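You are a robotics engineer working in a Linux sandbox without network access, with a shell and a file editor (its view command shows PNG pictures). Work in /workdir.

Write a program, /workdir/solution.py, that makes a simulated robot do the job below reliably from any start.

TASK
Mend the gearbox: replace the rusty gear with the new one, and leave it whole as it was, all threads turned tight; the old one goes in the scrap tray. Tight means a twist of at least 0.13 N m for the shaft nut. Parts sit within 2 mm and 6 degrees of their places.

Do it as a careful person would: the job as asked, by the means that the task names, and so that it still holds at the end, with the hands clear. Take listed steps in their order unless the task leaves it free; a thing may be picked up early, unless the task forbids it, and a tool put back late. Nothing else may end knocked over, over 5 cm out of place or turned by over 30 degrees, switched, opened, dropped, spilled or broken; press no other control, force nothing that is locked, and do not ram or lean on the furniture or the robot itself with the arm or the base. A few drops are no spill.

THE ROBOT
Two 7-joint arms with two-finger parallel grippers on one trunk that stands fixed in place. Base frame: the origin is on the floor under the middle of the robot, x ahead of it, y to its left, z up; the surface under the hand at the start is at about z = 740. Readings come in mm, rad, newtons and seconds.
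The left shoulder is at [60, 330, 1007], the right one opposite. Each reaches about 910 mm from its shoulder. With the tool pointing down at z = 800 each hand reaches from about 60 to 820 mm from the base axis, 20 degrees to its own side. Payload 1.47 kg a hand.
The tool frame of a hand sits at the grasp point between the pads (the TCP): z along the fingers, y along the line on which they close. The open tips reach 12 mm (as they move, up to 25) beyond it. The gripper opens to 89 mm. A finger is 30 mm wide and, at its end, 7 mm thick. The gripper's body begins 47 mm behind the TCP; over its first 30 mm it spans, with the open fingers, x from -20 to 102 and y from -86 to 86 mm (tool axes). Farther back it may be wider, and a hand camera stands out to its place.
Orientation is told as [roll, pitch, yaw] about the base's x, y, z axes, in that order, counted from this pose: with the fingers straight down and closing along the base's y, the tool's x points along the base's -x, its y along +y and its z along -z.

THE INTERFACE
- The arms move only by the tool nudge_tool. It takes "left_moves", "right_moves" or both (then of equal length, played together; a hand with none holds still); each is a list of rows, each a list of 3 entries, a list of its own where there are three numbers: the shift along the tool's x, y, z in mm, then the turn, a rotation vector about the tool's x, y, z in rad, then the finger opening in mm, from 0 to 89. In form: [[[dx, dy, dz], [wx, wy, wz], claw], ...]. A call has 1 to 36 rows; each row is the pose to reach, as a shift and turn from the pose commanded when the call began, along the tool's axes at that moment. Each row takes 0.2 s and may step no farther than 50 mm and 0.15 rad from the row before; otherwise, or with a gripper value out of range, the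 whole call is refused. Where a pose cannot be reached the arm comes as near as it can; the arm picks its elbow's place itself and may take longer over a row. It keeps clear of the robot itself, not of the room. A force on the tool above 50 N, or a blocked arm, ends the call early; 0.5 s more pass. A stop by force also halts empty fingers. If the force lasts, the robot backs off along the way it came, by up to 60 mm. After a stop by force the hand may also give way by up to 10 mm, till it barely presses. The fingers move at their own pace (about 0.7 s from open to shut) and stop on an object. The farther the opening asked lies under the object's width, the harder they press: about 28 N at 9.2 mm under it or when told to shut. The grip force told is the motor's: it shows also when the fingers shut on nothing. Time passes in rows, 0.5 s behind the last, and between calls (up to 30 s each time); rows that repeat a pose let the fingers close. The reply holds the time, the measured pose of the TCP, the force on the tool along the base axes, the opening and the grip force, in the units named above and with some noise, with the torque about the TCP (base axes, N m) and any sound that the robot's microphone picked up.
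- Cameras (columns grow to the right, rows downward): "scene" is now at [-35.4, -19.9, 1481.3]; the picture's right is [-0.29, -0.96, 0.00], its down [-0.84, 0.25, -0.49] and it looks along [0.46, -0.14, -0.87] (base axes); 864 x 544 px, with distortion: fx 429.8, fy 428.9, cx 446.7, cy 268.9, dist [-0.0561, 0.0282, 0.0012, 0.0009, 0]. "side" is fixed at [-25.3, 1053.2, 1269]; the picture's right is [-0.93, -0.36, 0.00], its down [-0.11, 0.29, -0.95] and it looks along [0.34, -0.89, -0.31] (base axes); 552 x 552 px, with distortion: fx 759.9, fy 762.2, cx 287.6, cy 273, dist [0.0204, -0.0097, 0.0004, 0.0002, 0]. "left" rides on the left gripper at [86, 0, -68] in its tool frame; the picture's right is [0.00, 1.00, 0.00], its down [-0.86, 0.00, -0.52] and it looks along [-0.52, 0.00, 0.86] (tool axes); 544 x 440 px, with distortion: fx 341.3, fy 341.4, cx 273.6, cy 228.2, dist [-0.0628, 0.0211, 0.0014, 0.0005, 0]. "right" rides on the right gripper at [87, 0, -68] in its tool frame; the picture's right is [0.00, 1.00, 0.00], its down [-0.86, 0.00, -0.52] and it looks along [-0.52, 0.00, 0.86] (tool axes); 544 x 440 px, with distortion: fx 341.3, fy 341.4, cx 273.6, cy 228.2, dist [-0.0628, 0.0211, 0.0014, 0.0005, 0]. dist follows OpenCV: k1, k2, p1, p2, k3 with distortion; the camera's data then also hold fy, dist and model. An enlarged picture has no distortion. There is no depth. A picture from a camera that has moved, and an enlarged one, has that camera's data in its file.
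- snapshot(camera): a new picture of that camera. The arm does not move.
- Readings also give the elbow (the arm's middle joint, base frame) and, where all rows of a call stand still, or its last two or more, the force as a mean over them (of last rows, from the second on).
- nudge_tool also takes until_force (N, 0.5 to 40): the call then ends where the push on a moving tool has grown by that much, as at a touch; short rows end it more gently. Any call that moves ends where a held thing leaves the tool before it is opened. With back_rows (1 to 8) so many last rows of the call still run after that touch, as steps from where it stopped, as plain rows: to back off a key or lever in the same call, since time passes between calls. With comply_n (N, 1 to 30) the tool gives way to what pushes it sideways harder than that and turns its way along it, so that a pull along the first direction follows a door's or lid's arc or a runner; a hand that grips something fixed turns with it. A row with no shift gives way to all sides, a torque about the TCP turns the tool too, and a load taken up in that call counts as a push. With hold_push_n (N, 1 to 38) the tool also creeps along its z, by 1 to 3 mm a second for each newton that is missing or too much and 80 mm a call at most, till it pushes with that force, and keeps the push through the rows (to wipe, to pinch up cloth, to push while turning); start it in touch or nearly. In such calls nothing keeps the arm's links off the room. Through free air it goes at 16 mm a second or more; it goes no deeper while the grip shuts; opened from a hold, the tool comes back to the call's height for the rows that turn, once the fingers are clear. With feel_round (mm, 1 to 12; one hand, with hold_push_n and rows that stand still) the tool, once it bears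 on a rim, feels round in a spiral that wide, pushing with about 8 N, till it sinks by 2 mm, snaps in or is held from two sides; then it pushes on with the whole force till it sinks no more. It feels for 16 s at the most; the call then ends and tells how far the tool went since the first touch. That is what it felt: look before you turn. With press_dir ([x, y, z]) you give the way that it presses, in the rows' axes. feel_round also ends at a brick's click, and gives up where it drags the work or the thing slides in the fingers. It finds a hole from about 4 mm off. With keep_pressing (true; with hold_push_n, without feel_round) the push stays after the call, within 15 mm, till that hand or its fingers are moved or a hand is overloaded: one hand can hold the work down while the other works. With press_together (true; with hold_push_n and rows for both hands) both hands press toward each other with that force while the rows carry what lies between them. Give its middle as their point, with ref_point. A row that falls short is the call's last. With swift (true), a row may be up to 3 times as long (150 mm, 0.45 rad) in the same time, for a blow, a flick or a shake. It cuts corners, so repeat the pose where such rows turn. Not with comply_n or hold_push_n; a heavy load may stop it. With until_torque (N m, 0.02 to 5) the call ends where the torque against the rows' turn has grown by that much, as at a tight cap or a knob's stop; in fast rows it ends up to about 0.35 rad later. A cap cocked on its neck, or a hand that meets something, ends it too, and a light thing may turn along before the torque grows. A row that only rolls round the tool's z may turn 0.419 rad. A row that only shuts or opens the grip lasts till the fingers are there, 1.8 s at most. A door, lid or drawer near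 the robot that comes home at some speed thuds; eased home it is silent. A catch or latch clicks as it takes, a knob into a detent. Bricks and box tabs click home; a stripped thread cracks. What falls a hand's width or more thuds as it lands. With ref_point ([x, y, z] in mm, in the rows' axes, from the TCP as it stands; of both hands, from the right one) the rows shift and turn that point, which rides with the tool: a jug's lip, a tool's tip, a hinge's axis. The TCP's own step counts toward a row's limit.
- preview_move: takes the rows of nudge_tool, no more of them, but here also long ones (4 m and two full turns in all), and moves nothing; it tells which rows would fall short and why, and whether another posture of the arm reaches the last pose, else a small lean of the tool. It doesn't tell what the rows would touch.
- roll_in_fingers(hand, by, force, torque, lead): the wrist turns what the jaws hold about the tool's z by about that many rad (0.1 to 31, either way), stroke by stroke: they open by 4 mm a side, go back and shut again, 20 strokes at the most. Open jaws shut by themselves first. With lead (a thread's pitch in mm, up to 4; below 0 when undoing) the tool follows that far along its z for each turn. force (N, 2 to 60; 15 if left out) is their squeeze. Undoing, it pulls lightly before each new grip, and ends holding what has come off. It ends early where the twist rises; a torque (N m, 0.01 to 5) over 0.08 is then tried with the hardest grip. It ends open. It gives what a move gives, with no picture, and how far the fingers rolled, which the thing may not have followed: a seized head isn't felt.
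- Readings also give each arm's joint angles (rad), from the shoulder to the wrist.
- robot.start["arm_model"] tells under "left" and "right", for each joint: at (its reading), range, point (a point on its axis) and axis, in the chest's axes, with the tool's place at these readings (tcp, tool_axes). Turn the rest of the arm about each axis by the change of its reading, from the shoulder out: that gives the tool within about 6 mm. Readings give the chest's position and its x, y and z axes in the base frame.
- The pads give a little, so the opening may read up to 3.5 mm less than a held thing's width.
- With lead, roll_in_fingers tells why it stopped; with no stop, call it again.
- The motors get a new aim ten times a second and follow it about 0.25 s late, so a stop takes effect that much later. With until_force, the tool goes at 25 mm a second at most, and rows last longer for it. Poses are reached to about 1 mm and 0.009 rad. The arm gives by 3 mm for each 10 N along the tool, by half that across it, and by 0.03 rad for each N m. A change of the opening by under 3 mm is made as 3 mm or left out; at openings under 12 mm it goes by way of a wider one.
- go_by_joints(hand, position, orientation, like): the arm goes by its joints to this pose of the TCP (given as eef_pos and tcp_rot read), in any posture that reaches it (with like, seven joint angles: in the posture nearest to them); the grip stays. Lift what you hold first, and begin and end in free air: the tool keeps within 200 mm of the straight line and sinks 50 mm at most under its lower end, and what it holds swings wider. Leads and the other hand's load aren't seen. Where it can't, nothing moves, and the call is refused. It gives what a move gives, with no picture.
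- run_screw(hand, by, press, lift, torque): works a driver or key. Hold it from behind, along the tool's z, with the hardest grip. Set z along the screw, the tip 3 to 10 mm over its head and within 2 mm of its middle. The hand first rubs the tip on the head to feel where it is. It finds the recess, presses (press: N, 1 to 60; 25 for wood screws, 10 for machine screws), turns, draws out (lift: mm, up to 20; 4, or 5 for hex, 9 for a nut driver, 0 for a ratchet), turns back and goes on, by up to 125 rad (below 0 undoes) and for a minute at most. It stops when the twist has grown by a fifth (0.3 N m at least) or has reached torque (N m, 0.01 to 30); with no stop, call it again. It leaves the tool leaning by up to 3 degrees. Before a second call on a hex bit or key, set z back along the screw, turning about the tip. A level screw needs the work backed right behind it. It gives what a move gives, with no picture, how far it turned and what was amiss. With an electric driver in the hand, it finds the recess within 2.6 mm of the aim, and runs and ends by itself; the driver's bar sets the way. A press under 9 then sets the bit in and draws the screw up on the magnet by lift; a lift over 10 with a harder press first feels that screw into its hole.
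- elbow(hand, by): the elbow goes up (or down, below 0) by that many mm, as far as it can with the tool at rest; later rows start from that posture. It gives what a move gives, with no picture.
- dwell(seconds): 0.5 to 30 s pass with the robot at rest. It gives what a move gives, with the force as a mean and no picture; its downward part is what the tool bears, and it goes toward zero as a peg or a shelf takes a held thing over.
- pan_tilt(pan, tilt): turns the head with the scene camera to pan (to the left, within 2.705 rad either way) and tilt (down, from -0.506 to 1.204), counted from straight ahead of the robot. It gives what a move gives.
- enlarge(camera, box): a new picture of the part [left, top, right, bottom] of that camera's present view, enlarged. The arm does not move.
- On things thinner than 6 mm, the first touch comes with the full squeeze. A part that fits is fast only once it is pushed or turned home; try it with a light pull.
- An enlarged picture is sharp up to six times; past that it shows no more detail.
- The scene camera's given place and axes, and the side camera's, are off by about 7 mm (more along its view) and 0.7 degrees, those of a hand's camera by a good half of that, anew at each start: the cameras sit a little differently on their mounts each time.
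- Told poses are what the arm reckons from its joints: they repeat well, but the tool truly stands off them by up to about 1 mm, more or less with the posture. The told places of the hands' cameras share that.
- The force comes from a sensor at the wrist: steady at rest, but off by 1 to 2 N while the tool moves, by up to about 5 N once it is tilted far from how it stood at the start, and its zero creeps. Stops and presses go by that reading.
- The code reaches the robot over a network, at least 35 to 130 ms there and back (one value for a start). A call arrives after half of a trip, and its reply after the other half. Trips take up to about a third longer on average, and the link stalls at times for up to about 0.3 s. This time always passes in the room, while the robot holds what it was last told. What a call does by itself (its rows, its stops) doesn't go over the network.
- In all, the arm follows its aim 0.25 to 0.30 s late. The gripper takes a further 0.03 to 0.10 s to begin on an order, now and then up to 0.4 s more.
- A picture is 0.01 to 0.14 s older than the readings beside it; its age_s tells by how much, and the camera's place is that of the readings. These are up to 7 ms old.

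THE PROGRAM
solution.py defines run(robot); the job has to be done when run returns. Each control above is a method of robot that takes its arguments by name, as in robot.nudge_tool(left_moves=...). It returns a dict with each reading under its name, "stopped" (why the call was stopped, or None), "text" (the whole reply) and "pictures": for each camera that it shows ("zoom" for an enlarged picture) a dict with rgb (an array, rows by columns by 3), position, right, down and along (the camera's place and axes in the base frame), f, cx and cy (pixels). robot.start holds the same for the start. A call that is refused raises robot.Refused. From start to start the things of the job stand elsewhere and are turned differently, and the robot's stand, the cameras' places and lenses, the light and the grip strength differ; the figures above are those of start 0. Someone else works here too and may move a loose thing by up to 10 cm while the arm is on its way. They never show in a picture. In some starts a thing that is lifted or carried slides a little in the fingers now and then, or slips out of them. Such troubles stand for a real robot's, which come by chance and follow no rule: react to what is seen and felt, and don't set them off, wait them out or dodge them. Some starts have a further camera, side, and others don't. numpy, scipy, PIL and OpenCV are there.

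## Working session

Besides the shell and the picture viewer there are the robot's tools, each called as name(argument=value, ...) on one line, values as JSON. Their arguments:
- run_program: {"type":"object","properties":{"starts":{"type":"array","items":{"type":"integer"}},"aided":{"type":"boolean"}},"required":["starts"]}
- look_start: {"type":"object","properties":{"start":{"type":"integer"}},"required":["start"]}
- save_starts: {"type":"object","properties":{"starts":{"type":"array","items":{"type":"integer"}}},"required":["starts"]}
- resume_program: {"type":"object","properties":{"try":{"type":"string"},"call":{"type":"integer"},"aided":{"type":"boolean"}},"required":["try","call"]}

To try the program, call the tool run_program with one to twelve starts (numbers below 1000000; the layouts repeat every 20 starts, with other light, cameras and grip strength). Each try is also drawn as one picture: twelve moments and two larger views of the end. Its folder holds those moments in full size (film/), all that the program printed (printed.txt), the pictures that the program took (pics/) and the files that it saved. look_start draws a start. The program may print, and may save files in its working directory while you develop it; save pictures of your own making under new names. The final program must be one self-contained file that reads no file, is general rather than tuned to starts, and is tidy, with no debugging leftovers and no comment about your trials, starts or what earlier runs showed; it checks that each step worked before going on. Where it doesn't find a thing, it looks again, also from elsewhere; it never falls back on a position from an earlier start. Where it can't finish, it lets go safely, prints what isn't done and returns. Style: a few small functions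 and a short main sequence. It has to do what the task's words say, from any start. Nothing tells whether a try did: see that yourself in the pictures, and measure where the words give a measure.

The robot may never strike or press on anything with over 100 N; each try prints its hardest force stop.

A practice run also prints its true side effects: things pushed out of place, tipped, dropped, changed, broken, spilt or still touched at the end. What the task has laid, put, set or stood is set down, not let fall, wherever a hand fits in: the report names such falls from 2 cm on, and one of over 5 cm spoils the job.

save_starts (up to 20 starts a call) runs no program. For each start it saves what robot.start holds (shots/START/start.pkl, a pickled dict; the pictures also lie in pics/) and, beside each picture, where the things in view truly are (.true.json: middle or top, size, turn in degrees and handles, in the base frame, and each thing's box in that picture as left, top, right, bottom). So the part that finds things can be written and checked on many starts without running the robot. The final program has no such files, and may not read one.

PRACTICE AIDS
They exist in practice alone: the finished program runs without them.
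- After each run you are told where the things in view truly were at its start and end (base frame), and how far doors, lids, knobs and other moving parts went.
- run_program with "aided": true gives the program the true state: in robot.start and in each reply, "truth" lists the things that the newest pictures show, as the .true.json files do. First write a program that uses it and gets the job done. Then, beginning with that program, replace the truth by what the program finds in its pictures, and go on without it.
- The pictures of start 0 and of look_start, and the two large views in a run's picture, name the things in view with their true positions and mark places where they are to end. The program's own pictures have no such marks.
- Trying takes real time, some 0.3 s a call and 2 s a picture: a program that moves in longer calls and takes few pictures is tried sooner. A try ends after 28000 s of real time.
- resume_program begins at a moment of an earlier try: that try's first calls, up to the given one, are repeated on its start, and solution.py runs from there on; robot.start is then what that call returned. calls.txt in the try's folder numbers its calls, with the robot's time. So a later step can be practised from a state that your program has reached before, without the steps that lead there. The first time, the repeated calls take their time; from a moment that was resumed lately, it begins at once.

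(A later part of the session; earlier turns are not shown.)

```bash
cd /workdir && ./fin && wc -l solution.py && awk 'length>120' solution.py | wc -l && sed -n 1,330p solution.py
```

```text
1363 lines; longest 131
1362 solution.py
8
"""Mend the gearbox: strip the shaft, swap the rusty gear for the new one, build it up again.

Lengths are in mm, angles in rad, forces in N, all in the base frame unless said otherwise.
"""
import copy
import itertools
import math
from collections import namedtuple

import cv2
import numpy as np
from scipy import fft
from scipy.optimize import least_squares
from scipy.spatial.transform import Rotation

BENCH = 740.0
# Heights above the bench.
NUT_TOP, STUD_TOP, PIN_TOP, SHOULDER = 116.0, 113.0, 104.0, 92.0
STAND, CASE_RIM, BOARD, PEG_TOP, TRAY_RIM, TRAY_FLOOR = 14.0, 34.0, 12.0, 33.0, 35.0, 4.0
LEAD, THREAD = 1.25, 8.0
SWING = math.radians(150)  # the wrist turns this far to either side of its middle
TWIST_WANTED, TWIST_NEEDED = 0.23, 0.17  # N m; both leave room for the sensor's noise
REACH = 675.0
MAT_COLOUR = np.array([63.0, 90.0, 81.0])
UP, LEVEL = np.array([0.0, 0.0, 1.0]), np.eye(3)
DOWN = np.diag([-1.0, 1.0, -1.0])

Pose = namedtuple("Pose", "pos rot")
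Sight = namedtuple("Sight", "pos rot score")


class Stuck(Exception):
    """The job cannot be carried on."""


class Mishap(Exception):
    """A step went wrong and may be tried again."""


# ---------------------------------------------------------------- geometry

def turn(vector):
    return Rotation.from_rotvec(vector).as_matrix()


def turn_of(rot):
    return Rotation.from_matrix(rot).as_rotvec()


def yaw_of(rot):
    return math.atan2(rot[1, 0] - rot[0, 1], rot[0, 0] + rot[1, 1])


def tilt_of(rot):
    return math.acos(min(1.0, max(-1.0, rot[2, 2])))


def at_height(point, z):
    return np.array([point[0], point[1], z], float)


def span(a, b):
    return math.hypot(a[0] - b[0], a[1] - b[1])


def wrapped(angle, period=math.tau):
    return math.remainder(angle, period)


def spin(yaw):
    return turn(UP * yaw)


def lean_of(rot):
    """The rotation vector that tips the vertical onto the frame's z."""
    return turn_of(rot @ spin(-yaw_of(rot)))


def compose(a, b):
    return Pose(a.pos + a.rot @ b.pos, a.rot @ b.rot)


def inverse(pose):
    return Pose(-pose.rot.T @ pose.pos, pose.rot.T)


# ---------------------------------------------------------------- the parts

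def polar(radii, angles, x=0.0):
    return np.column_stack([x + radii * np.cos(angles), radii * np.sin(angles), 0.0 * angles])


def circle(radius, x=0.0, corners=40):
    return polar(radius, np.arange(corners) * math.tau / corners, x)


def rectangle(length, width):
    return np.array([[1, 1, 0], [-1, 1, 0], [-1, -1, 0], [1, -1, 0]]) * [length / 2, width / 2, 0]


def sides_of(*loops):
    return [side for loop in loops for side in zip(loop, np.roll(loop, -1, axis=0))]


class Part:
    """A part, known by its edges; its frame lies in the middle of its top face."""

    def __init__(self, name, lines, width, height, symmetry, least, bare=1.2):
        self.name, self.width, self.height, self.pitch = name, width, height, math.tau / symmetry
        self.least = least  # a close look must show this share of its edges
        self.bare = bare  # so much of its foot stays below the fingertips
        points, tangents = [], []
        for a, b in lines:
            length = np.linalg.norm(b - a)
            count = max(1, round(length / 1.3))
            points += [a + (b - a) * (k + 0.5) / count for k in range(count)]
            tangents += [(b - a) / length] * count
        self.points, self.tangents = np.array(points), np.array(tangents)
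        self.radius = float(np.linalg.norm(self.points[:, :2], axis=1).max())

    def edges(self, pose):
        return pose.pos + self.points @ pose.rot.T, self.tangents @ pose.rot.T

    def middle(self, pose):
        return pose.pos - pose.rot[:, 2] * self.height / 2

    def spins(self, rot, step=1.2):
        """The turns about its own axis in which the part looks different, step mm apart at its rim."""
        count = math.ceil(self.pitch * self.radius / step)
        return [rot @ spin(self.pitch * k / count) for k in range(count)]

    def lying(self):
        """The turns in which the part may lie on a level surface."""
        return self.spins(LEVEL, 1.8)

    def leaning(self, *tilts):
        """The turns in which the part leans by these angles, to any side."""
        axes = np.vstack([circle(tilt, corners=round(5 + 14 * tilt)) for tilt in tilts])
        return [rot for axis in axes for rot in self.spins(turn(axis), 2.2)]

    def on_edge(self):
        return [spin(yaw) @ turn([math.pi / 2, 0, 0]) for yaw in np.arange(0, math.tau, 2.0 / self.radius)]

    def only(self, kept):
        part = copy.copy(self)
        part.points, part.tangents = self.points[kept], self.tangents[kept]
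        return part

    def between_pads(self, hold):
        """The part without the edges that the pads hide when it lies so in the hand."""
        x, y, _ = np.abs(self.edges(hold)[0]).T
        return self.only((x > 18) | (y < self.width / 2 - 1.2))

    def seen(self, pic, pose):
        """The edges to look for: those of the top face, unless the part stands on edge."""
        return self.only(self.points[:, 2] > -0.6) if tilt_of(pose.rot) < 1 else self.unhidden(pic, pose)

    def unhidden(self, pic, pose):
        """The part without the edges that it hides itself."""
        rays = (pic["position"] - pose.pos) @ pose.rot - self.points
        rays /= np.linalg.norm(rays, axis=1, keepdims=True)
        way = self.points + rays * np.arange(0.4, 28, 0.8)[:, None, None]
        flat, depth = way[..., :2], -way[..., 2]
        return self.only(~(self.contains(flat, depth) & (depth > 0) & (depth < self.height)).any(0))

    def width_in(self, rot):
        """The part's width between the pads when it is turned so in the hand."""
        return self.width


class Nut(Part):
    """The flanged nut, known by all its edges, since it may lie any way up."""

    FLANGE, HEX = 11.45, 13.0

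    def __init__(self):
        top, foot = circle(10.97, corners=6), circle(10.97, corners=6) - self.HEX * UP
        rings = [circle(radius, corners=corners) - depth * UP for radius, corners, depth in
                 ((4.3, 24, 0), (4.85, 24, 15), (self.FLANGE, 40, self.HEX), (self.FLANGE, 40, 15))]
        super().__init__("shaft nut", sides_of(top, foot, *rings) + list(zip(top, foot)), 19.0, 15.0, 6, 0.6, bare=3.5)

    def lying(self):
        on_side = [spin(yaw) @ turn([1.68, 0, 0]) for yaw in np.arange(0, math.tau, 0.17)]
        return super().lying() + self.spins(turn([math.pi, 0, 0]), 1.8) + on_side

    def seen(self, pic, pose):
        return self.unhidden(pic, pose)

    def contains(self, flat, depth):
        in_hex = (flat @ (circle(1, corners=6) @ spin(math.pi / 6))[:, :2].T).max(-1) < self.width / 2
        return in_hex | (np.linalg.norm(flat, axis=-1) < self.FLANGE - 0.1) & (depth > self.HEX)


class Plate(Part):
    """The bridge plate, which may be held by its sides or by its ends."""

    def __init__(self):
        top, foot = rectangle(71.8, 25.7), rectangle(71.8, 25.7) - 9 * UP
        lines = sides_of(top, foot, circle(4.8, -21, 24), circle(4.8, 21, 24)) + list(zip(top, foot))
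        super().__init__("bridge plate", lines, 26.0, 9.0, 2, 0.66)

    def contains(self, flat, depth):
        return (np.abs(flat) < [35.7, 12.75]).all(-1)

    def width_in(self, rot):
        return 72.0 if abs(rot[1, 0]) > 0.7 else self.width


class Gear(Part):
    """A gear; ring tells how much more reddish and yellowish than its face its coloured ring is."""

    def __init__(self, name, teeth, width, ring=(0.0, 0.0)):
        radii = width / 2 + np.array([-2.08, 0.82, 0.82, -2.08])
        angles = np.arange(teeth)[:, None] * math.tau / teeth + np.array([-1.95, -0.95, 0.95, 1.95]) / radii
        top = polar(np.tile(radii, teeth), angles.ravel()) - 0.5 * UP
        marks = [circle(16.5) - 0.5 * UP, circle(13.9) - 0.5 * UP] if any(ring) else [circle(9.1)]
        crests = [(corner, corner - 12 * UP) for corner in (*top[1::4], *top[2::4])]
        super().__init__(name, sides_of(top, top - 12 * UP, *marks) + crests, width, 13.0, teeth, 0.56 if any(ring) else 0.44)
        self.ring = np.array(ring)

    def contains(self, flat, depth):
        return (np.linalg.norm(flat, axis=-1) < self.width / 2 - 1) & (depth > 0.5)

    def on_edge(self):
        return self.leaning(math.pi / 2)


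NUT, PLATE = Nut(), Plate()
RED = Gear("red-ringed gear", 31, 58.0, (0.79, 0.12))
YELLOW = Gear("yellow-ringed gear", 28, 53.0, (0.17, 0.82))
BLUE = Gear("blue-ringed gear", 25, 48.0, (-0.3, -0.37))
RUSTY, NEW = Gear("rusty gear", 22, 43.0), Gear("new gear", 22, 43.0)


# ---------------------------------------------------------------- pictures

def project(pic, points):
    rays = np.asarray(points, float) - pic["position"]
    depth = np.maximum(rays @ pic["along"], 1.0)
    x, y = rays @ pic["right"] / depth, rays @ pic["down"] / depth
    k1, k2, p1, p2, k3 = pic.get("dist", np.zeros(5))
    r2 = np.minimum(x * x + y * y, 3.0)
    gain = 1 + r2 * (k1 + r2 * (k2 + r2 * k3))
    u = x * gain + 2 * p1 * x * y + p2 * (r2 + 2 * x * x)
    v = y * gain + p1 * (r2 + 2 * y * y) + 2 * p2 * x * y
    return np.stack([pic["cx"] + pic["f"] * u, pic["cy"] + pic.get("fy", pic["f"]) * v], -1)


def box_around(pic, point, half):
    """The part of the picture that shows about half mm to each side of the point."""
    pixels = project(pic, point + circle(half))
    size = np.array(pic["rgb"].shape[1::-1])
    low = np.clip(pixels.min(0), 0, size - 40)
    return [int(value) for value in (*low, *np.clip(pixels.max(0), low + 40, size))]


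def sample(image, pixels):
    return cv2.remap(image, np.clip(pixels, -9, 9999).astype(np.float32), None, cv2.INTER_LINEAR)


def carried(pic, shift, rot):
    """The camera's data after turning it about the origin and shifting it."""
    axes = {key: rot @ pic[key] for key in ("right", "down", "along")}
    return dict(pic, position=shift + rot @ pic["position"], **axes)


def axes_of(pic):
    return np.column_stack([pic["right"], pic["down"], pic["along"]])


def remounted(pic, error):
    """The camera's data corrected by a shift and a turn along its own axes."""
    axes = axes_of(pic)
    rot = turn(axes @ error[3:])
    return carried(pic, pic["position"] + axes @ error[:3] - rot @ pic["position"], rot)


def along_ray(pic, points, z):
    """Where the camera's rays through these points are at height z."""
    rays = points - pic["position"]
    return pic["position"] + rays * (z - pic["position"][2]) / rays[..., 2:]


def plan_view(pic, centre, half, cell):
    """The picture laid on the level plane through centre: colours, places, and which cells are in view."""
    steps = np.arange(-round(half / cell), round(half / cell) + 1) * cell
    places = centre + np.stack(np.meshgrid(steps, steps, [0.0], indexing="ij"), -1)[:, :, 0]
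    pixels = project(pic, places)
    blur = max(0.3, 0.4 * cell * pic["f"] / np.linalg.norm(centre - pic["position"]))
    image = cv2.GaussianBlur(pic["rgb"].astype(np.float32), (0, 0), blur)
    seen = ((pixels >= 1) & (pixels <= np.array(image.shape[1::-1]) - 2)).all(-1)
    return sample(image, pixels), places, seen


def gradients(image):
    return cv2.Sobel(image, -1, 1, 0, scale=0.125), cv2.Sobel(image, -1, 0, 1, scale=0.125)


def edge_field(colours, seen):
    """Each edge as a complex number of size up to 1 whose phase is twice its direction."""
    gy, gx = gradients(colours)
    field = ((gy - 1j * gx) ** 2).sum(-1)
    power = (gx ** 2 + gy ** 2).sum(-1)
    inner = cv2.erode(seen.astype(np.uint8), np.ones((5, 5), np.uint8)) > 0
    noise = 8 * np.percentile(power[inner], 30) + 4 if inner.any() else 1.0
    return (inner * field / (power + noise)).astype(np.complex64)


def match(pic, part, centre, reach, rots, rises, keep=5, cell=0.5):
    """The likeliest poses of a part whose middle is within reach of centre, among the given turns and rises."""
    cell = max(cell, 0.8 * np.linalg.norm(centre - pic["position"]) / pic["f"])
    colours, places, seen = plan_view(pic, centre, reach + part.radius + 12, cell)
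    size = fft.next_fast_len(len(colours))
    spectrum = fft.fft2(edge_field(colours, seen), (size, size))
    near = np.abs(places - centre).max(-1) <= reach
    found = []
    for rise in rises:
        middle = along_ray(pic, centre, centre[2] + rise)
        for rot in rots:
            top = rot[:, 2] * part.height / 2
            pose = Pose(middle + top, rot)
            points, tangents = part.seen(pic, pose).edges(pose)
            flat = along_ray(pic, points, centre[2])
            ways = along_ray(pic, points + 0.1 * tangents, centre[2]) - flat
            cells = np.rint((flat - centre)[:, :2] / cell).astype(int) % size
            stencil = np.zeros((size, size), np.complex64)
            np.add.at(stencil, tuple(cells.T), np.exp(2j * np.arctan2(ways[:, 1], ways[:, 0])) / len(cells))
            scores = fft.ifft2(spectrum * fft.fft2(stencil).conj()).real[:len(near), :len(near)] * near
            best = np.unravel_index(scores.argmax(), scores.shape)
            found.append(Sight(along_ray(pic, places[best], middle[2]) + top, rot, float(scores[best])))
```

```bash
cd /workdir && sed -n 330,800p solution.py
```

```text
            found.append(Sight(along_ray(pic, places[best], middle[2]) + top, rot, float(scores[best])))
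    return sorted(found, key=lambda sight: -sight.score)[:keep]


def with_gradients(pic):
    gx, gy = gradients(cv2.GaussianBlur(pic["rgb"].astype(np.float32), (0, 0), 1.0))
    return dict(pic, gx=gx, gy=gy, noise=float(np.percentile(np.linalg.norm(gx, axis=-1), 40)))


def nearest_edges(pic, points, tangents, reach):
    """For each model point: the picture's edge near it, its normal, its weight, and pixels per mm."""
    pixels = project(pic, points)
    ways = project(pic, points + 0.1 * tangents) - pixels
    ways /= np.linalg.norm(ways, axis=1, keepdims=True) + 1e-9
    normals = ways[:, ::-1] * [1, -1]
    scale = pic["f"] / np.linalg.norm(points.mean(0) - pic["position"])
    steps = np.linspace(-1, 1, 25)
    stride = max(2.5, reach * scale)
    lines = pixels[:, None] + normals[:, None] * stride * steps[:, None]
    slope = np.stack([sample(pic["gx"], lines), sample(pic["gy"], lines)], -1)
    across, aslant = (np.linalg.norm(np.einsum("nkcd,nd->nkc", slope, axis), axis=-1) for axis in (normals, ways))
    before, here, after = across[:, :-2], across[:, 1:-1], across[:, 2:]
    strength = np.maximum(here - 1.4 * aslant[:, 1:-1], 0) * (here >= before) * (here > after)
    best = np.arange(len(points)), (np.sqrt(strength) * np.exp(-steps[1:-1] ** 2)).argmax(1)
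    fraction = 0.5 * (after[best] - before[best]) / np.maximum(2 * here[best] - before[best] - after[best], 1e-3)
    offset = stride * (steps[1:-1][best[1]] + np.clip(fraction, -0.5, 0.5) * (steps[1] - steps[0]))
    weight = np.clip(strength[best] / (2 * pic["noise"] + 0.3) - 1, 0, 1)
    return pixels + normals * offset[:, None], normals, weight, scale


def fit_edges(scene, spread, reaches=(1.5, 1.0, 0.7, 0.5, 0.5)):
    """Fits the parameters x of scene(x), a list of (picture, points, tangents), to the pictures' edges.

    Each parameter is expected within its spread of 0. Gives x and each picture's share of matched points.
    """
    spread = np.asarray(spread, float)
    x = np.zeros(len(spread))
    for reach in reaches:
        edges = [nearest_edges(*view, reach) for view in scene(x * spread)]

        def misses(trial):
            return [((project(pic, points) - aims) * normals).sum(1) / max(scale, 4.0)
                    for (pic, points, _), (aims, normals, _, scale) in zip(scene(trial * spread), edges)]

        miss = np.concatenate(misses(x))
        slopes = np.column_stack([np.concatenate(misses(x + 1e-3 * axis)) - miss for axis in np.eye(len(x))]) / 1e-3
        step = np.zeros(len(x))
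        for _ in range(4):
            weight = np.concatenate([edge[2] for edge in edges]) / (1 + ((miss + slopes @ step) / (0.25 * reach)) ** 2)
            pull = slopes.T * weight / 0.3 ** 2
            step = -np.linalg.solve(pull @ slopes + np.eye(len(x)), pull @ miss + x)
        x = x + step
    return x * spread, [float(np.mean(edge[2] * (np.abs(miss) < 0.25))) for edge, miss in zip(edges, misses(x))]


def shifted(pose, x):
    return Pose(pose.pos + x[:3], turn(x[3:6]) @ pose.rot)


def refine(pics, part, pose, rise=4.0, tilt=0.1):
    views = [(pic, part.seen(pic, pose)) for pic in pics]
    x, shares = fit_edges(lambda x: [(pic, *seen.edges(shifted(pose, x))) for pic, seen in views],
                          [5.0, 5.0, rise, tilt, tilt, 0.2])
    return Sight(*shifted(pose, x), float(np.mean(shares)))


def find(pic, part, guess, reach, rots=None, rises=(0.0,), **leeway):
    """The best fit of a part within reach of a guessed pose."""
    guesses = match(pic, part, part.middle(guess), reach, rots or part.spins(guess.rot), rises)
    return max((refine([pic], part, guess, **leeway) for guess in guesses), key=lambda sight: sight.score)


# ---------------------------------------------------------------- things known by their colour

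def white_balance(pic):
    """The gains that give the mat, the least reddish thing in a wide picture, its known colour."""
    colours = cv2.blur(pic["rgb"].astype(np.float32), (5, 5)).reshape(-1, 3)
    warm = np.log((colours[:, 0] + 12) / (colours[:, 1] + 12))
    return np.float32(MAT_COLOUR / np.median(colours[warm < np.percentile(warm, 2) + 0.08], axis=0))


def materials(pic, centre, half, cell):
    """A plan view sorted into mat, yellow paint, wood and red plastic."""
    colours, places, seen = plan_view(pic, centre, half, cell)
    red, green, blue = np.log(cv2.GaussianBlur(colours, (0, 0), 0.7) + 6).transpose(2, 0, 1)
    warm, yellow = red - green, green - blue
    masks = {"mat": warm < -0.19, "red": warm > 0.5,
             "paint": (np.abs(warm - 0.14) < 0.2) & (yellow > 0.37),
             "wood": (np.abs(warm - 0.12) < 0.09) & (np.abs(yellow - 0.24) < 0.11)}
    return {name: (mask & seen).astype(np.float32) for name, mask in masks.items()}, places


def box_stencil(length, width, yaw, cell, half):
    steps = np.arange(-round(half / cell), round(half / cell) + 1) * cell
    local = (steps[:, None] + 1j * steps) * np.exp(-1j * yaw)
    return ((np.abs(local.real) <= length / 2) & (np.abs(local.imag) <= width / 2)).astype(np.float32)


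def ring_stencil(inner, outer, cell):
    steps = np.arange(-round(outer / cell), round(outer / cell) + 1) * cell
    radii = np.hypot(steps[:, None], steps)
    return ((radii >= inner) & (radii <= outer)).astype(np.float32)


def cover(mask, stencil):
    """The share of the stencil that the mask covers, for each place of the stencil."""
    return cv2.filter2D(mask, -1, stencil / stencil.sum(), borderType=cv2.BORDER_CONSTANT)


def peak(scores, places, least):
    best = np.unravel_index(scores.argmax(), scores.shape)
    return places[best] if scores[best] >= least else None


def spot_stand(pic):
    """The middle of the gearbox stand: a yellow frame with mat around it."""
    masks, places = materials(pic, np.array([550.0, 0.0, BENCH + STAND]), 750, 5.0)
    scores = []
    for yaw in np.arange(0, math.pi, math.pi / 16):
        core, case, stand, near, far = (box_stencil(200 + more, 150 + more, yaw, 5.0, 170)
                                        for more in (-90, -50, -5, 15, 50))
        scores.append(cover(masks["paint"], stand - case) - cover(masks["paint"] + masks["mat"], core)
                      + 0.5 * cover(masks["mat"], far - near))
    return peak(np.max(scores, 0), places, 0.7)


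def spot_new_gear(pic):
    """The new gear: a small steel disc with the wooden board around it."""
    masks, places = materials(pic, np.array([550.0, 0.0, BENCH + PEG_TOP]), 750, 2.5)
    steel = 1 - np.clip(sum(masks.values()), 0, 1)
    scores = np.minimum(cover(steel, ring_stencil(8, 19, 2.5)), 0.6) + 2 * cover(masks["wood"], ring_stencil(30, 44, 2.5))
    return peak(scores, places, 2.35)


def room_in(mask, cell):
    """For each cell, how far it lies within the mask."""
    return cv2.distanceTransform(cv2.medianBlur(mask.astype(np.uint8), 3), cv2.DIST_L2, 5) * cell


def spot_tray(pic, centre=(550.0, 0.0), half=750, cell=4.0):
    """The tray's opening, x along its length: the widest red patch. The score tells how well its size fits."""
    masks, places = materials(pic, at_height(centre, BENCH + TRAY_RIM), half, cell)
    red = masks["red"].astype(np.uint8)
    cv2.drawContours(red, cv2.findContours(red, cv2.RETR_EXTERNAL, cv2.CHAIN_APPROX_SIMPLE)[0], -1, 1, cv2.FILLED)
    room = room_in(red, cell)
    if room.max() < 48:
        return None
    _, patches = cv2.connectedComponents((room > 20).astype(np.uint8))
    middle, sides, angle = cv2.minAreaRect(places[patches == patches.flat[room.argmax()]][:, :2].astype(np.float32))
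    misfit = np.abs(np.sort(sides) + 40 - [130, 160]).max()
    yaw = math.radians(angle + 90 * (sides[0] < sides[1]))
    return Sight(at_height(middle, BENCH + TRAY_RIM), spin(yaw), 1 - misfit / 30)


def spot_changes(before, after):
    """The places where something of a part's size has come or gone between two pictures from one place."""
    (old, places, seen), (new, _, _) = (plan_view(pic, np.array([550.0, 0.0, BENCH + 15]), 750, 3.0) for pic in (before, after))
    change = np.abs(np.log((new + 10) / (old + 10))).max(-1) * seen
    changed = cv2.GaussianBlur(change, (0, 0), 1.5) > 0.16
    _, patches, sizes, _ = cv2.connectedComponentsWithStats(changed.astype(np.uint8))
    return [places[patches == k].mean(0) for k, area in enumerate(sizes[:, cv2.CC_STAT_AREA]) if 12 < area < 1500]


# ---------------------------------------------------------------- an arm

def tip_reach(opening):
    """How far the fingertips, which swing on 55 mm links, stand beyond the TCP."""
    return math.sqrt(55.0 ** 2 - (opening / 2 - 9.0) ** 2) - 30.0


class Arm:
    """One arm and its camera. A hand's pose has z up and x away from the camera; its tool axes are rot @ DOWN."""

    def __init__(self, robot, side, where):
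        self.robot, self.side, self.where, self.reply = robot, side, where, robot.start
        self.sign = 1 if side == "left" else -1
        self.shoulder = np.array([60.0, 330.0 * self.sign])
        self.aim, self.claw = self.pose(), min(89.0, float(self.read("opening")))
        self.camera = carried(robot.start["pictures"][side], *inverse(self.aim))
        self.gains, self.mount, self.calibrated = white_balance(self.camera), np.zeros(6), False
        self.load, self.hold, self.resting = None, None, False

    def read(self, name):
        return np.array(self.reply[f"{self.side}_{name}"], float)

    def pose(self):
        return Pose(self.read("eef_pos"), Rotation.from_euler("xyz", self.read("tcp_rot")).as_matrix())

    def reaches(self, point, leeway=0.0):
        return 210 - leeway < span(point, self.shoulder) < REACH + leeway

    def shortfall(self, hand):
        """The shift that brings a pose of the hand within the arm's reach."""
        wrist = at_height(hand.pos + 240 * hand.rot[:, 2], 0) - at_height(self.shoulder, 0)
        stretch = np.linalg.norm(wrist)
        return wrist * (np.clip(stretch, 185, REACH + 10) / stretch - 1)

    def bearing(self, point):
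        return math.atan2(point[1] - self.shoulder[1], point[0] - self.shoulder[0])

    def wrist(self, pose):
        """The angle of the last joint at this pose."""
        return wrapped(self.sign * (yaw_of(pose.rot) - self.bearing(pose.pos)) - math.pi)

    def heading(self, pose):
        """The pose's yaw, counted on through the wrist's range without a jump."""
        return self.bearing(pose.pos) + self.sign * (self.wrist(pose) + math.pi)

    def jump(self, pose):
        """Goes by the joints to a pose in free air, with the elbow up."""
        like = [-self.sign * self.bearing(pose.pos), -0.1, 0.0, 2.0, 0.0, 1.2, self.wrist(pose)]
        self.reply = self.robot.go_by_joints(hand=self.side, position=pose.pos.tolist(), like=like,
                                             orientation=[0.0, 0.0, yaw_of(pose.rot)])
        self.aim, self.resting = self.pose(), False

    def rest(self):
        if self.resting:
            return
        home = Pose(np.array([300.0, 480.0 * self.sign, BENCH + 380]), spin(self.sign * math.pi / 2))
        if self.aim.pos[2] < BENCH + 220:
            self.move(at_height(self.aim.pos, BENCH + 220))
        try:
            self.jump(home)
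        except self.robot.Refused:
            self.move((self.aim.pos + home.pos) / 2)
            self.jump(home)
        self.resting = True

    def rows(self, waypoints, step, roll=0.41):
        """Even steps from the present aim through the waypoints, each a (position, rot, opening)."""
        rows, start = [], self.aim
        for pos, rot, claw in waypoints:
            end = Pose(pos, rot)
            yaw, swing = self.heading(start), self.heading(end) - self.heading(start)
            lean, tip = lean_of(start.rot), lean_of(rot) - lean_of(start.rot)
            way = pos - start.pos
            only_rolls = np.linalg.norm(way) < 3 and span(pos, start.pos) < 0.01 and np.linalg.norm(tip) < 1e-4
            count = math.ceil(max(1, np.linalg.norm(way) / step,
                                  (abs(swing) + np.linalg.norm(tip)) / (roll if only_rolls else 0.145)))
            rows += [(start.pos + way * k, turn(lean + tip * k) @ spin(yaw + swing * k), claw)
                     for k in np.arange(1, count + 1) / count]
            start = end
        return rows

    def play(self, rows, **options):
        """Runs the rows; tells whether a touch or a twist ended them early."""
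        for first in range(0, len(rows), 36):
            batch, axes = rows[first:first + 36], self.aim.rot @ DOWN
            moves = [[(axes.T @ (pos - self.aim.pos)).tolist(), turn_of(axes.T @ rot @ DOWN).tolist(), float(claw)]
                     for pos, rot, claw in batch]
            self.reply = self.robot.nudge_tool(**{f"{self.side}_moves": moves}, **options)
            self.aim, self.claw = Pose(*batch[-1][:2]), batch[-1][2]
            stopped = self.reply["stopped"]
            short = np.linalg.norm(self.pose().pos - self.aim.pos) > 10 and "out of reach" in self.reply["text"]
            if stopped or short or "hold_push_n" in options:
                self.aim = self.pose()
            self.check_load()
            if stopped and not options:
                raise Mishap(stopped)
            if stopped or short:
                return bool(stopped)
        return False

    def follow(self, waypoints, step=45.0, roll=0.41, **options):
        return self.play(self.rows(waypoints, step, roll), **options)

    def move(self, pos, rot=None, claw=None, **options):
        return self.follow([(pos, self.aim.rot if rot is None else rot, self.claw if claw is None else claw)], **options)

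    def feel(self, pos, force):
        """Goes slowly toward pos; tells whether something was touched."""
        return self.move(pos, step=2.5, until_force=force)

    def check_load(self):
        if self.load and self.read("opening") < self.load.width_in(self.hold.rot) - 5:
            part, last, self.load = self.load, compose(self.pose(), self.hold), None
            self.where[part] = Pose(at_height(last.pos, BENCH + part.height), spin(yaw_of(last.rot)))
            raise Mishap(f"the {part.name} has left the fingers")

    def release(self):
        self.load, claw = None, min(89.0, float(self.read("opening")) + 12)
        self.follow([(*self.aim, claw), (self.aim.pos + 25 * self.aim.rot[:, 2], self.aim.rot, claw)])

    def settle(self):
        """Lets the arm come to rest, and draws the reckoned aim toward where it stands."""
        self.reply = self.robot.dwell(seconds=0.5)
        pos, rot = self.pose()
        self.aim = Pose(0.3 * self.aim.pos + 0.7 * pos, turn(turn_of(rot @ self.aim.rot.T) / 2) @ self.aim.rot)
        self.check_load()

    def placed(self, pic):
        """The picture in true colours, its camera placed by the hand's readings and the calibrated mount."""
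        offset = axes_of(pic) @ axes_of(self.camera).T @ self.camera["position"]
        return remounted(dict(pic, position=self.pose().pos + offset, rgb=pic["rgb"] * self.gains), self.mount)

    def snapshot(self):
        self.settle()
        return self.placed(self.robot.snapshot(camera=self.side)["pictures"][self.side])

    def zoom(self, point, half):
        self.settle()
        box = box_around(self.placed(carried(self.camera, *self.pose())), point, half)
        return with_gradients(self.placed(self.robot.enlarge(camera=self.side, box=box)["pictures"]["zoom"]))


# ---------------------------------------------------------------- the bench

class Bench:
    """What is known about the work place."""

    def __init__(self, robot):
        self.robot = robot
        self.seats, self.where, self.failed = {}, {}, []
        self.arms = [Arm(robot, side, self.where) for side in ("left", "right")]
        self.fitter = self.gearbox = self.board = self.tray = self.untouched = None
        self.top, self.yaw = BENCH, math.pi / 2
        self.head, self.head_error = robot.start["pictures"]["scene"], np.zeros(3)

    def use(self, arm):
        """Gives this arm the bench to itself."""
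        for other in self.arms:
            if other is not arm:
                other.rest()
        arm.resting = False
        return arm

    def holder(self):
        return next((arm for arm in self.arms if arm.load), None)

    def arm_for(self, point, preferred=None):
        preferred = preferred or self.fitter
        if preferred and preferred.reaches(point):
            return preferred
        return min(self.arms, key=lambda arm: abs(span(point, arm.shoulder) - 400))

    def across(self, arm):
        """The hand's turn in which the fingers close across the line of the two shafts."""
        side = arm.sign * math.pi / 2
        return spin(side + wrapped(self.yaw - side, math.pi))

    def headroom(self, point):
        """The height at which a hand with a part in it passes over everything at this place."""
        by_gearbox = np.interp(span(point, self.gearbox), [105, 175], [155, 95])
        return self.top + float(max(by_gearbox, np.interp(point[0] - self.gearbox[0], [-20, 10], [95, 155])))

    def scene(self):
        pic = self.robot.snapshot(camera="scene")["pictures"]["scene"]
        self.head = carried(dict(pic, rgb=pic["rgb"] * white_balance(pic)), self.head_error, LEVEL)
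        return self.head

    def scene_zoom(self, point, half):
        reply = self.robot.enlarge(camera="scene", box=box_around(self.head, point, half))
        return with_gradients(carried(reply["pictures"]["zoom"], self.head_error, LEVEL))


def travel(bench, arm, goal, claw=None):
    """Up, over and down to the goal."""
    start, goal, claw = arm.aim, Pose(goal.pos + arm.shortfall(goal), goal.rot), arm.claw if claw is None else claw
    if span(start.pos, goal.pos) < 3 and np.linalg.norm(turn_of(start.rot.T @ goal.rot)) < 0.05:
        arm.move(*goal, claw)
        return
    rows = arm.rows([(at_height(goal.pos, max(goal.pos[2], bench.headroom(goal.pos))), goal.rot, claw)], 34.0)
    over = [(at_height(pos, max(pos[2], bench.headroom(pos))), rot, claw) for pos, rot, _ in rows]
    if start.pos[2] < bench.headroom(start.pos) - 3:
        over.insert(0, (at_height(start.pos, bench.headroom(start.pos)), start.rot, arm.claw))
    arm.follow(over + [(*goal, claw)] * bool(goal.pos[2] < over[-1][0][2]), step=49.0)


def view_pose(bench, point, rot, beyond=50.0, above=80.0):
    """A pose from which the hand's camera looks down on the point, with the fingers that far beyond it."""
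    pos = point + beyond * rot[:, 0]
    return Pose(at_height(pos, max(point[2] + above, bench.headroom(pos))), rot)


def overviews(bench):
    """Pictures of the bench, from more and more places."""
    yield bench.scene()
    for pan, tilt in ((0.0, 1.0), (0.5, 0.9), (-0.5, 0.9)):
        bench.robot.pan_tilt(pan=pan, tilt=tilt)
        yield bench.scene()
    bench.robot.pan_tilt(pan=0.0, tilt=1.0)
    for arm in bench.arms[::-1]:
        for y in (380.0, 100.0):
            bench.use(arm).rest()
            arm.jump(Pose(np.array([400.0, y * arm.sign, BENCH + 380]), spin(arm.sign * math.pi / 2)))
            yield arm.snapshot()


def spot(bench, finder, name):
    for pic in overviews(bench):
        place = finder(pic)
        if place is not None:
            return place
    raise Stuck(f"the {name} was not found")


# ---------------------------------------------------------------- calibration

def solve_mount(views, top=None):
    """The camera's mounting error that makes several (picture, sight) of one part agree, and the part's place."""
    def misses(x):
        gaps = [x[:6] / [2.0, 2.0, 5.0, 0.006, 0.006, 0.006], [0.0 if top is None else (x[8] - top) / 0.2]]
        for pic, sight in views:
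            true = remounted(pic, x[:6])
            distance = np.linalg.norm(sight.pos - pic["position"])
            gaps.append((project(true, x[6:]) - project(pic, sight.pos)) * distance / pic["f"] / 0.2)
            gaps.append([(np.linalg.norm(x[6:] - true["position"]) - distance) / 1.5])
        return np.concatenate(gaps)

    result = least_squares(misses, np.concatenate([np.zeros(6), views[0][1].pos]), x_scale="jac")
    if np.abs(result.fun[6:]).max() > 6:
        raise Mishap("the views of the part disagree")
    return result.x[:6], result.x[6:]


def feel_top(arm, part, place):
    """The height of a part's top, felt with the shut fingers."""
    touch = place + tip_reach(0) * UP
    arm.follow([(at_height(place, z), arm.aim.rot, 0) for z in (arm.aim.pos[2], touch[2] + 18)])
    if not arm.feel(touch - 18 * UP, 3.0):
        raise Mishap(f"the {part.name} was not felt")
    top = arm.pose().pos[2] - tip_reach(0)
    arm.move(arm.aim.pos + 20 * UP)
    return top


def calibrate(bench, arm, part, place):
    """Calibrates the hand's camera on a part: looks at it from both sides and touches its top."""
    def sighting(guess, reach):
        pic = arm.zoom(guess, part.radius + reach + 10)
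        sight = find(pic, part, Pose(guess, LEVEL), reach, rises=(-20, -10, 0, 10, 20), tilt=0.02)
        if sight.score < min(0.5, part.least):
            raise Mishap(f"the {part.name} was not seen")
        return pic, sight

    arm.mount, views = np.zeros(6), []
    near, far = bench.across(arm), bench.across(arm) @ spin(math.pi)
    travel(bench, arm, view_pose(bench, place, near, 20, 140), claw=50)
    place = guess = sighting(place, 65)[1].pos
    for rot, beyond, above, reach in ((near, 50, 80, 15), (near, 0, 45, 15), (far, 0, 45, 35), (far, 50, 80, 15)):
        travel(bench, arm, view_pose(bench, place, rot, beyond, above))
        views.append(sighting(guess, reach))
        guess = views[-1][1].pos
    arm.mount, place = solve_mount(views, feel_top(arm, part, solve_mount(views)[1]))
    arm.calibrated = True
    pics = [remounted(pic, arm.mount) for pic, _ in views]
    return Pose(place, refine(pics, part, Pose(place, views[0][1].rot), tilt=1e-3).rot)


def survey_bench(bench):
    """Finds the things of the job and gives the gearbox to the arm that reaches most of them."""
    for arm in bench.arms:
        arm.rest()
    bench.board = spot(bench, spot_new_gear, NEW.name)
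    bench.tray = spot(bench, spot_tray, "scrap tray")
    bench.gearbox = spot(bench, spot_stand, "gearbox")
    bench.untouched = bench.head["rgb"]

    def effort(arm):
        stretch = span(bench.gearbox, arm.shoulder)
        return stretch + 3 * max(stretch - 560, 0) - 150 * (arm.reaches(bench.board) + arm.reaches(bench.tray.pos))

    bench.fitter = min(bench.arms, key=effort)


def align_head(bench, afar, spotted):
    """Corrects the head camera, and what it has spotted, by where it saw the gearbox."""
    guess = Pose(at_height(spotted, bench.gearbox[2]), bench.seats[PLATE].rot)
    plate = find(afar, PLATE, guess, 25, [guess.rot], rise=0.1, tilt=1e-3)
    bench.head_error = bench.gearbox - (plate if plate.score > 0.3 else guess).pos
    bench.board, bench.tray = bench.board + bench.head_error, Pose(bench.tray.pos + bench.head_error, bench.tray.rot)
```

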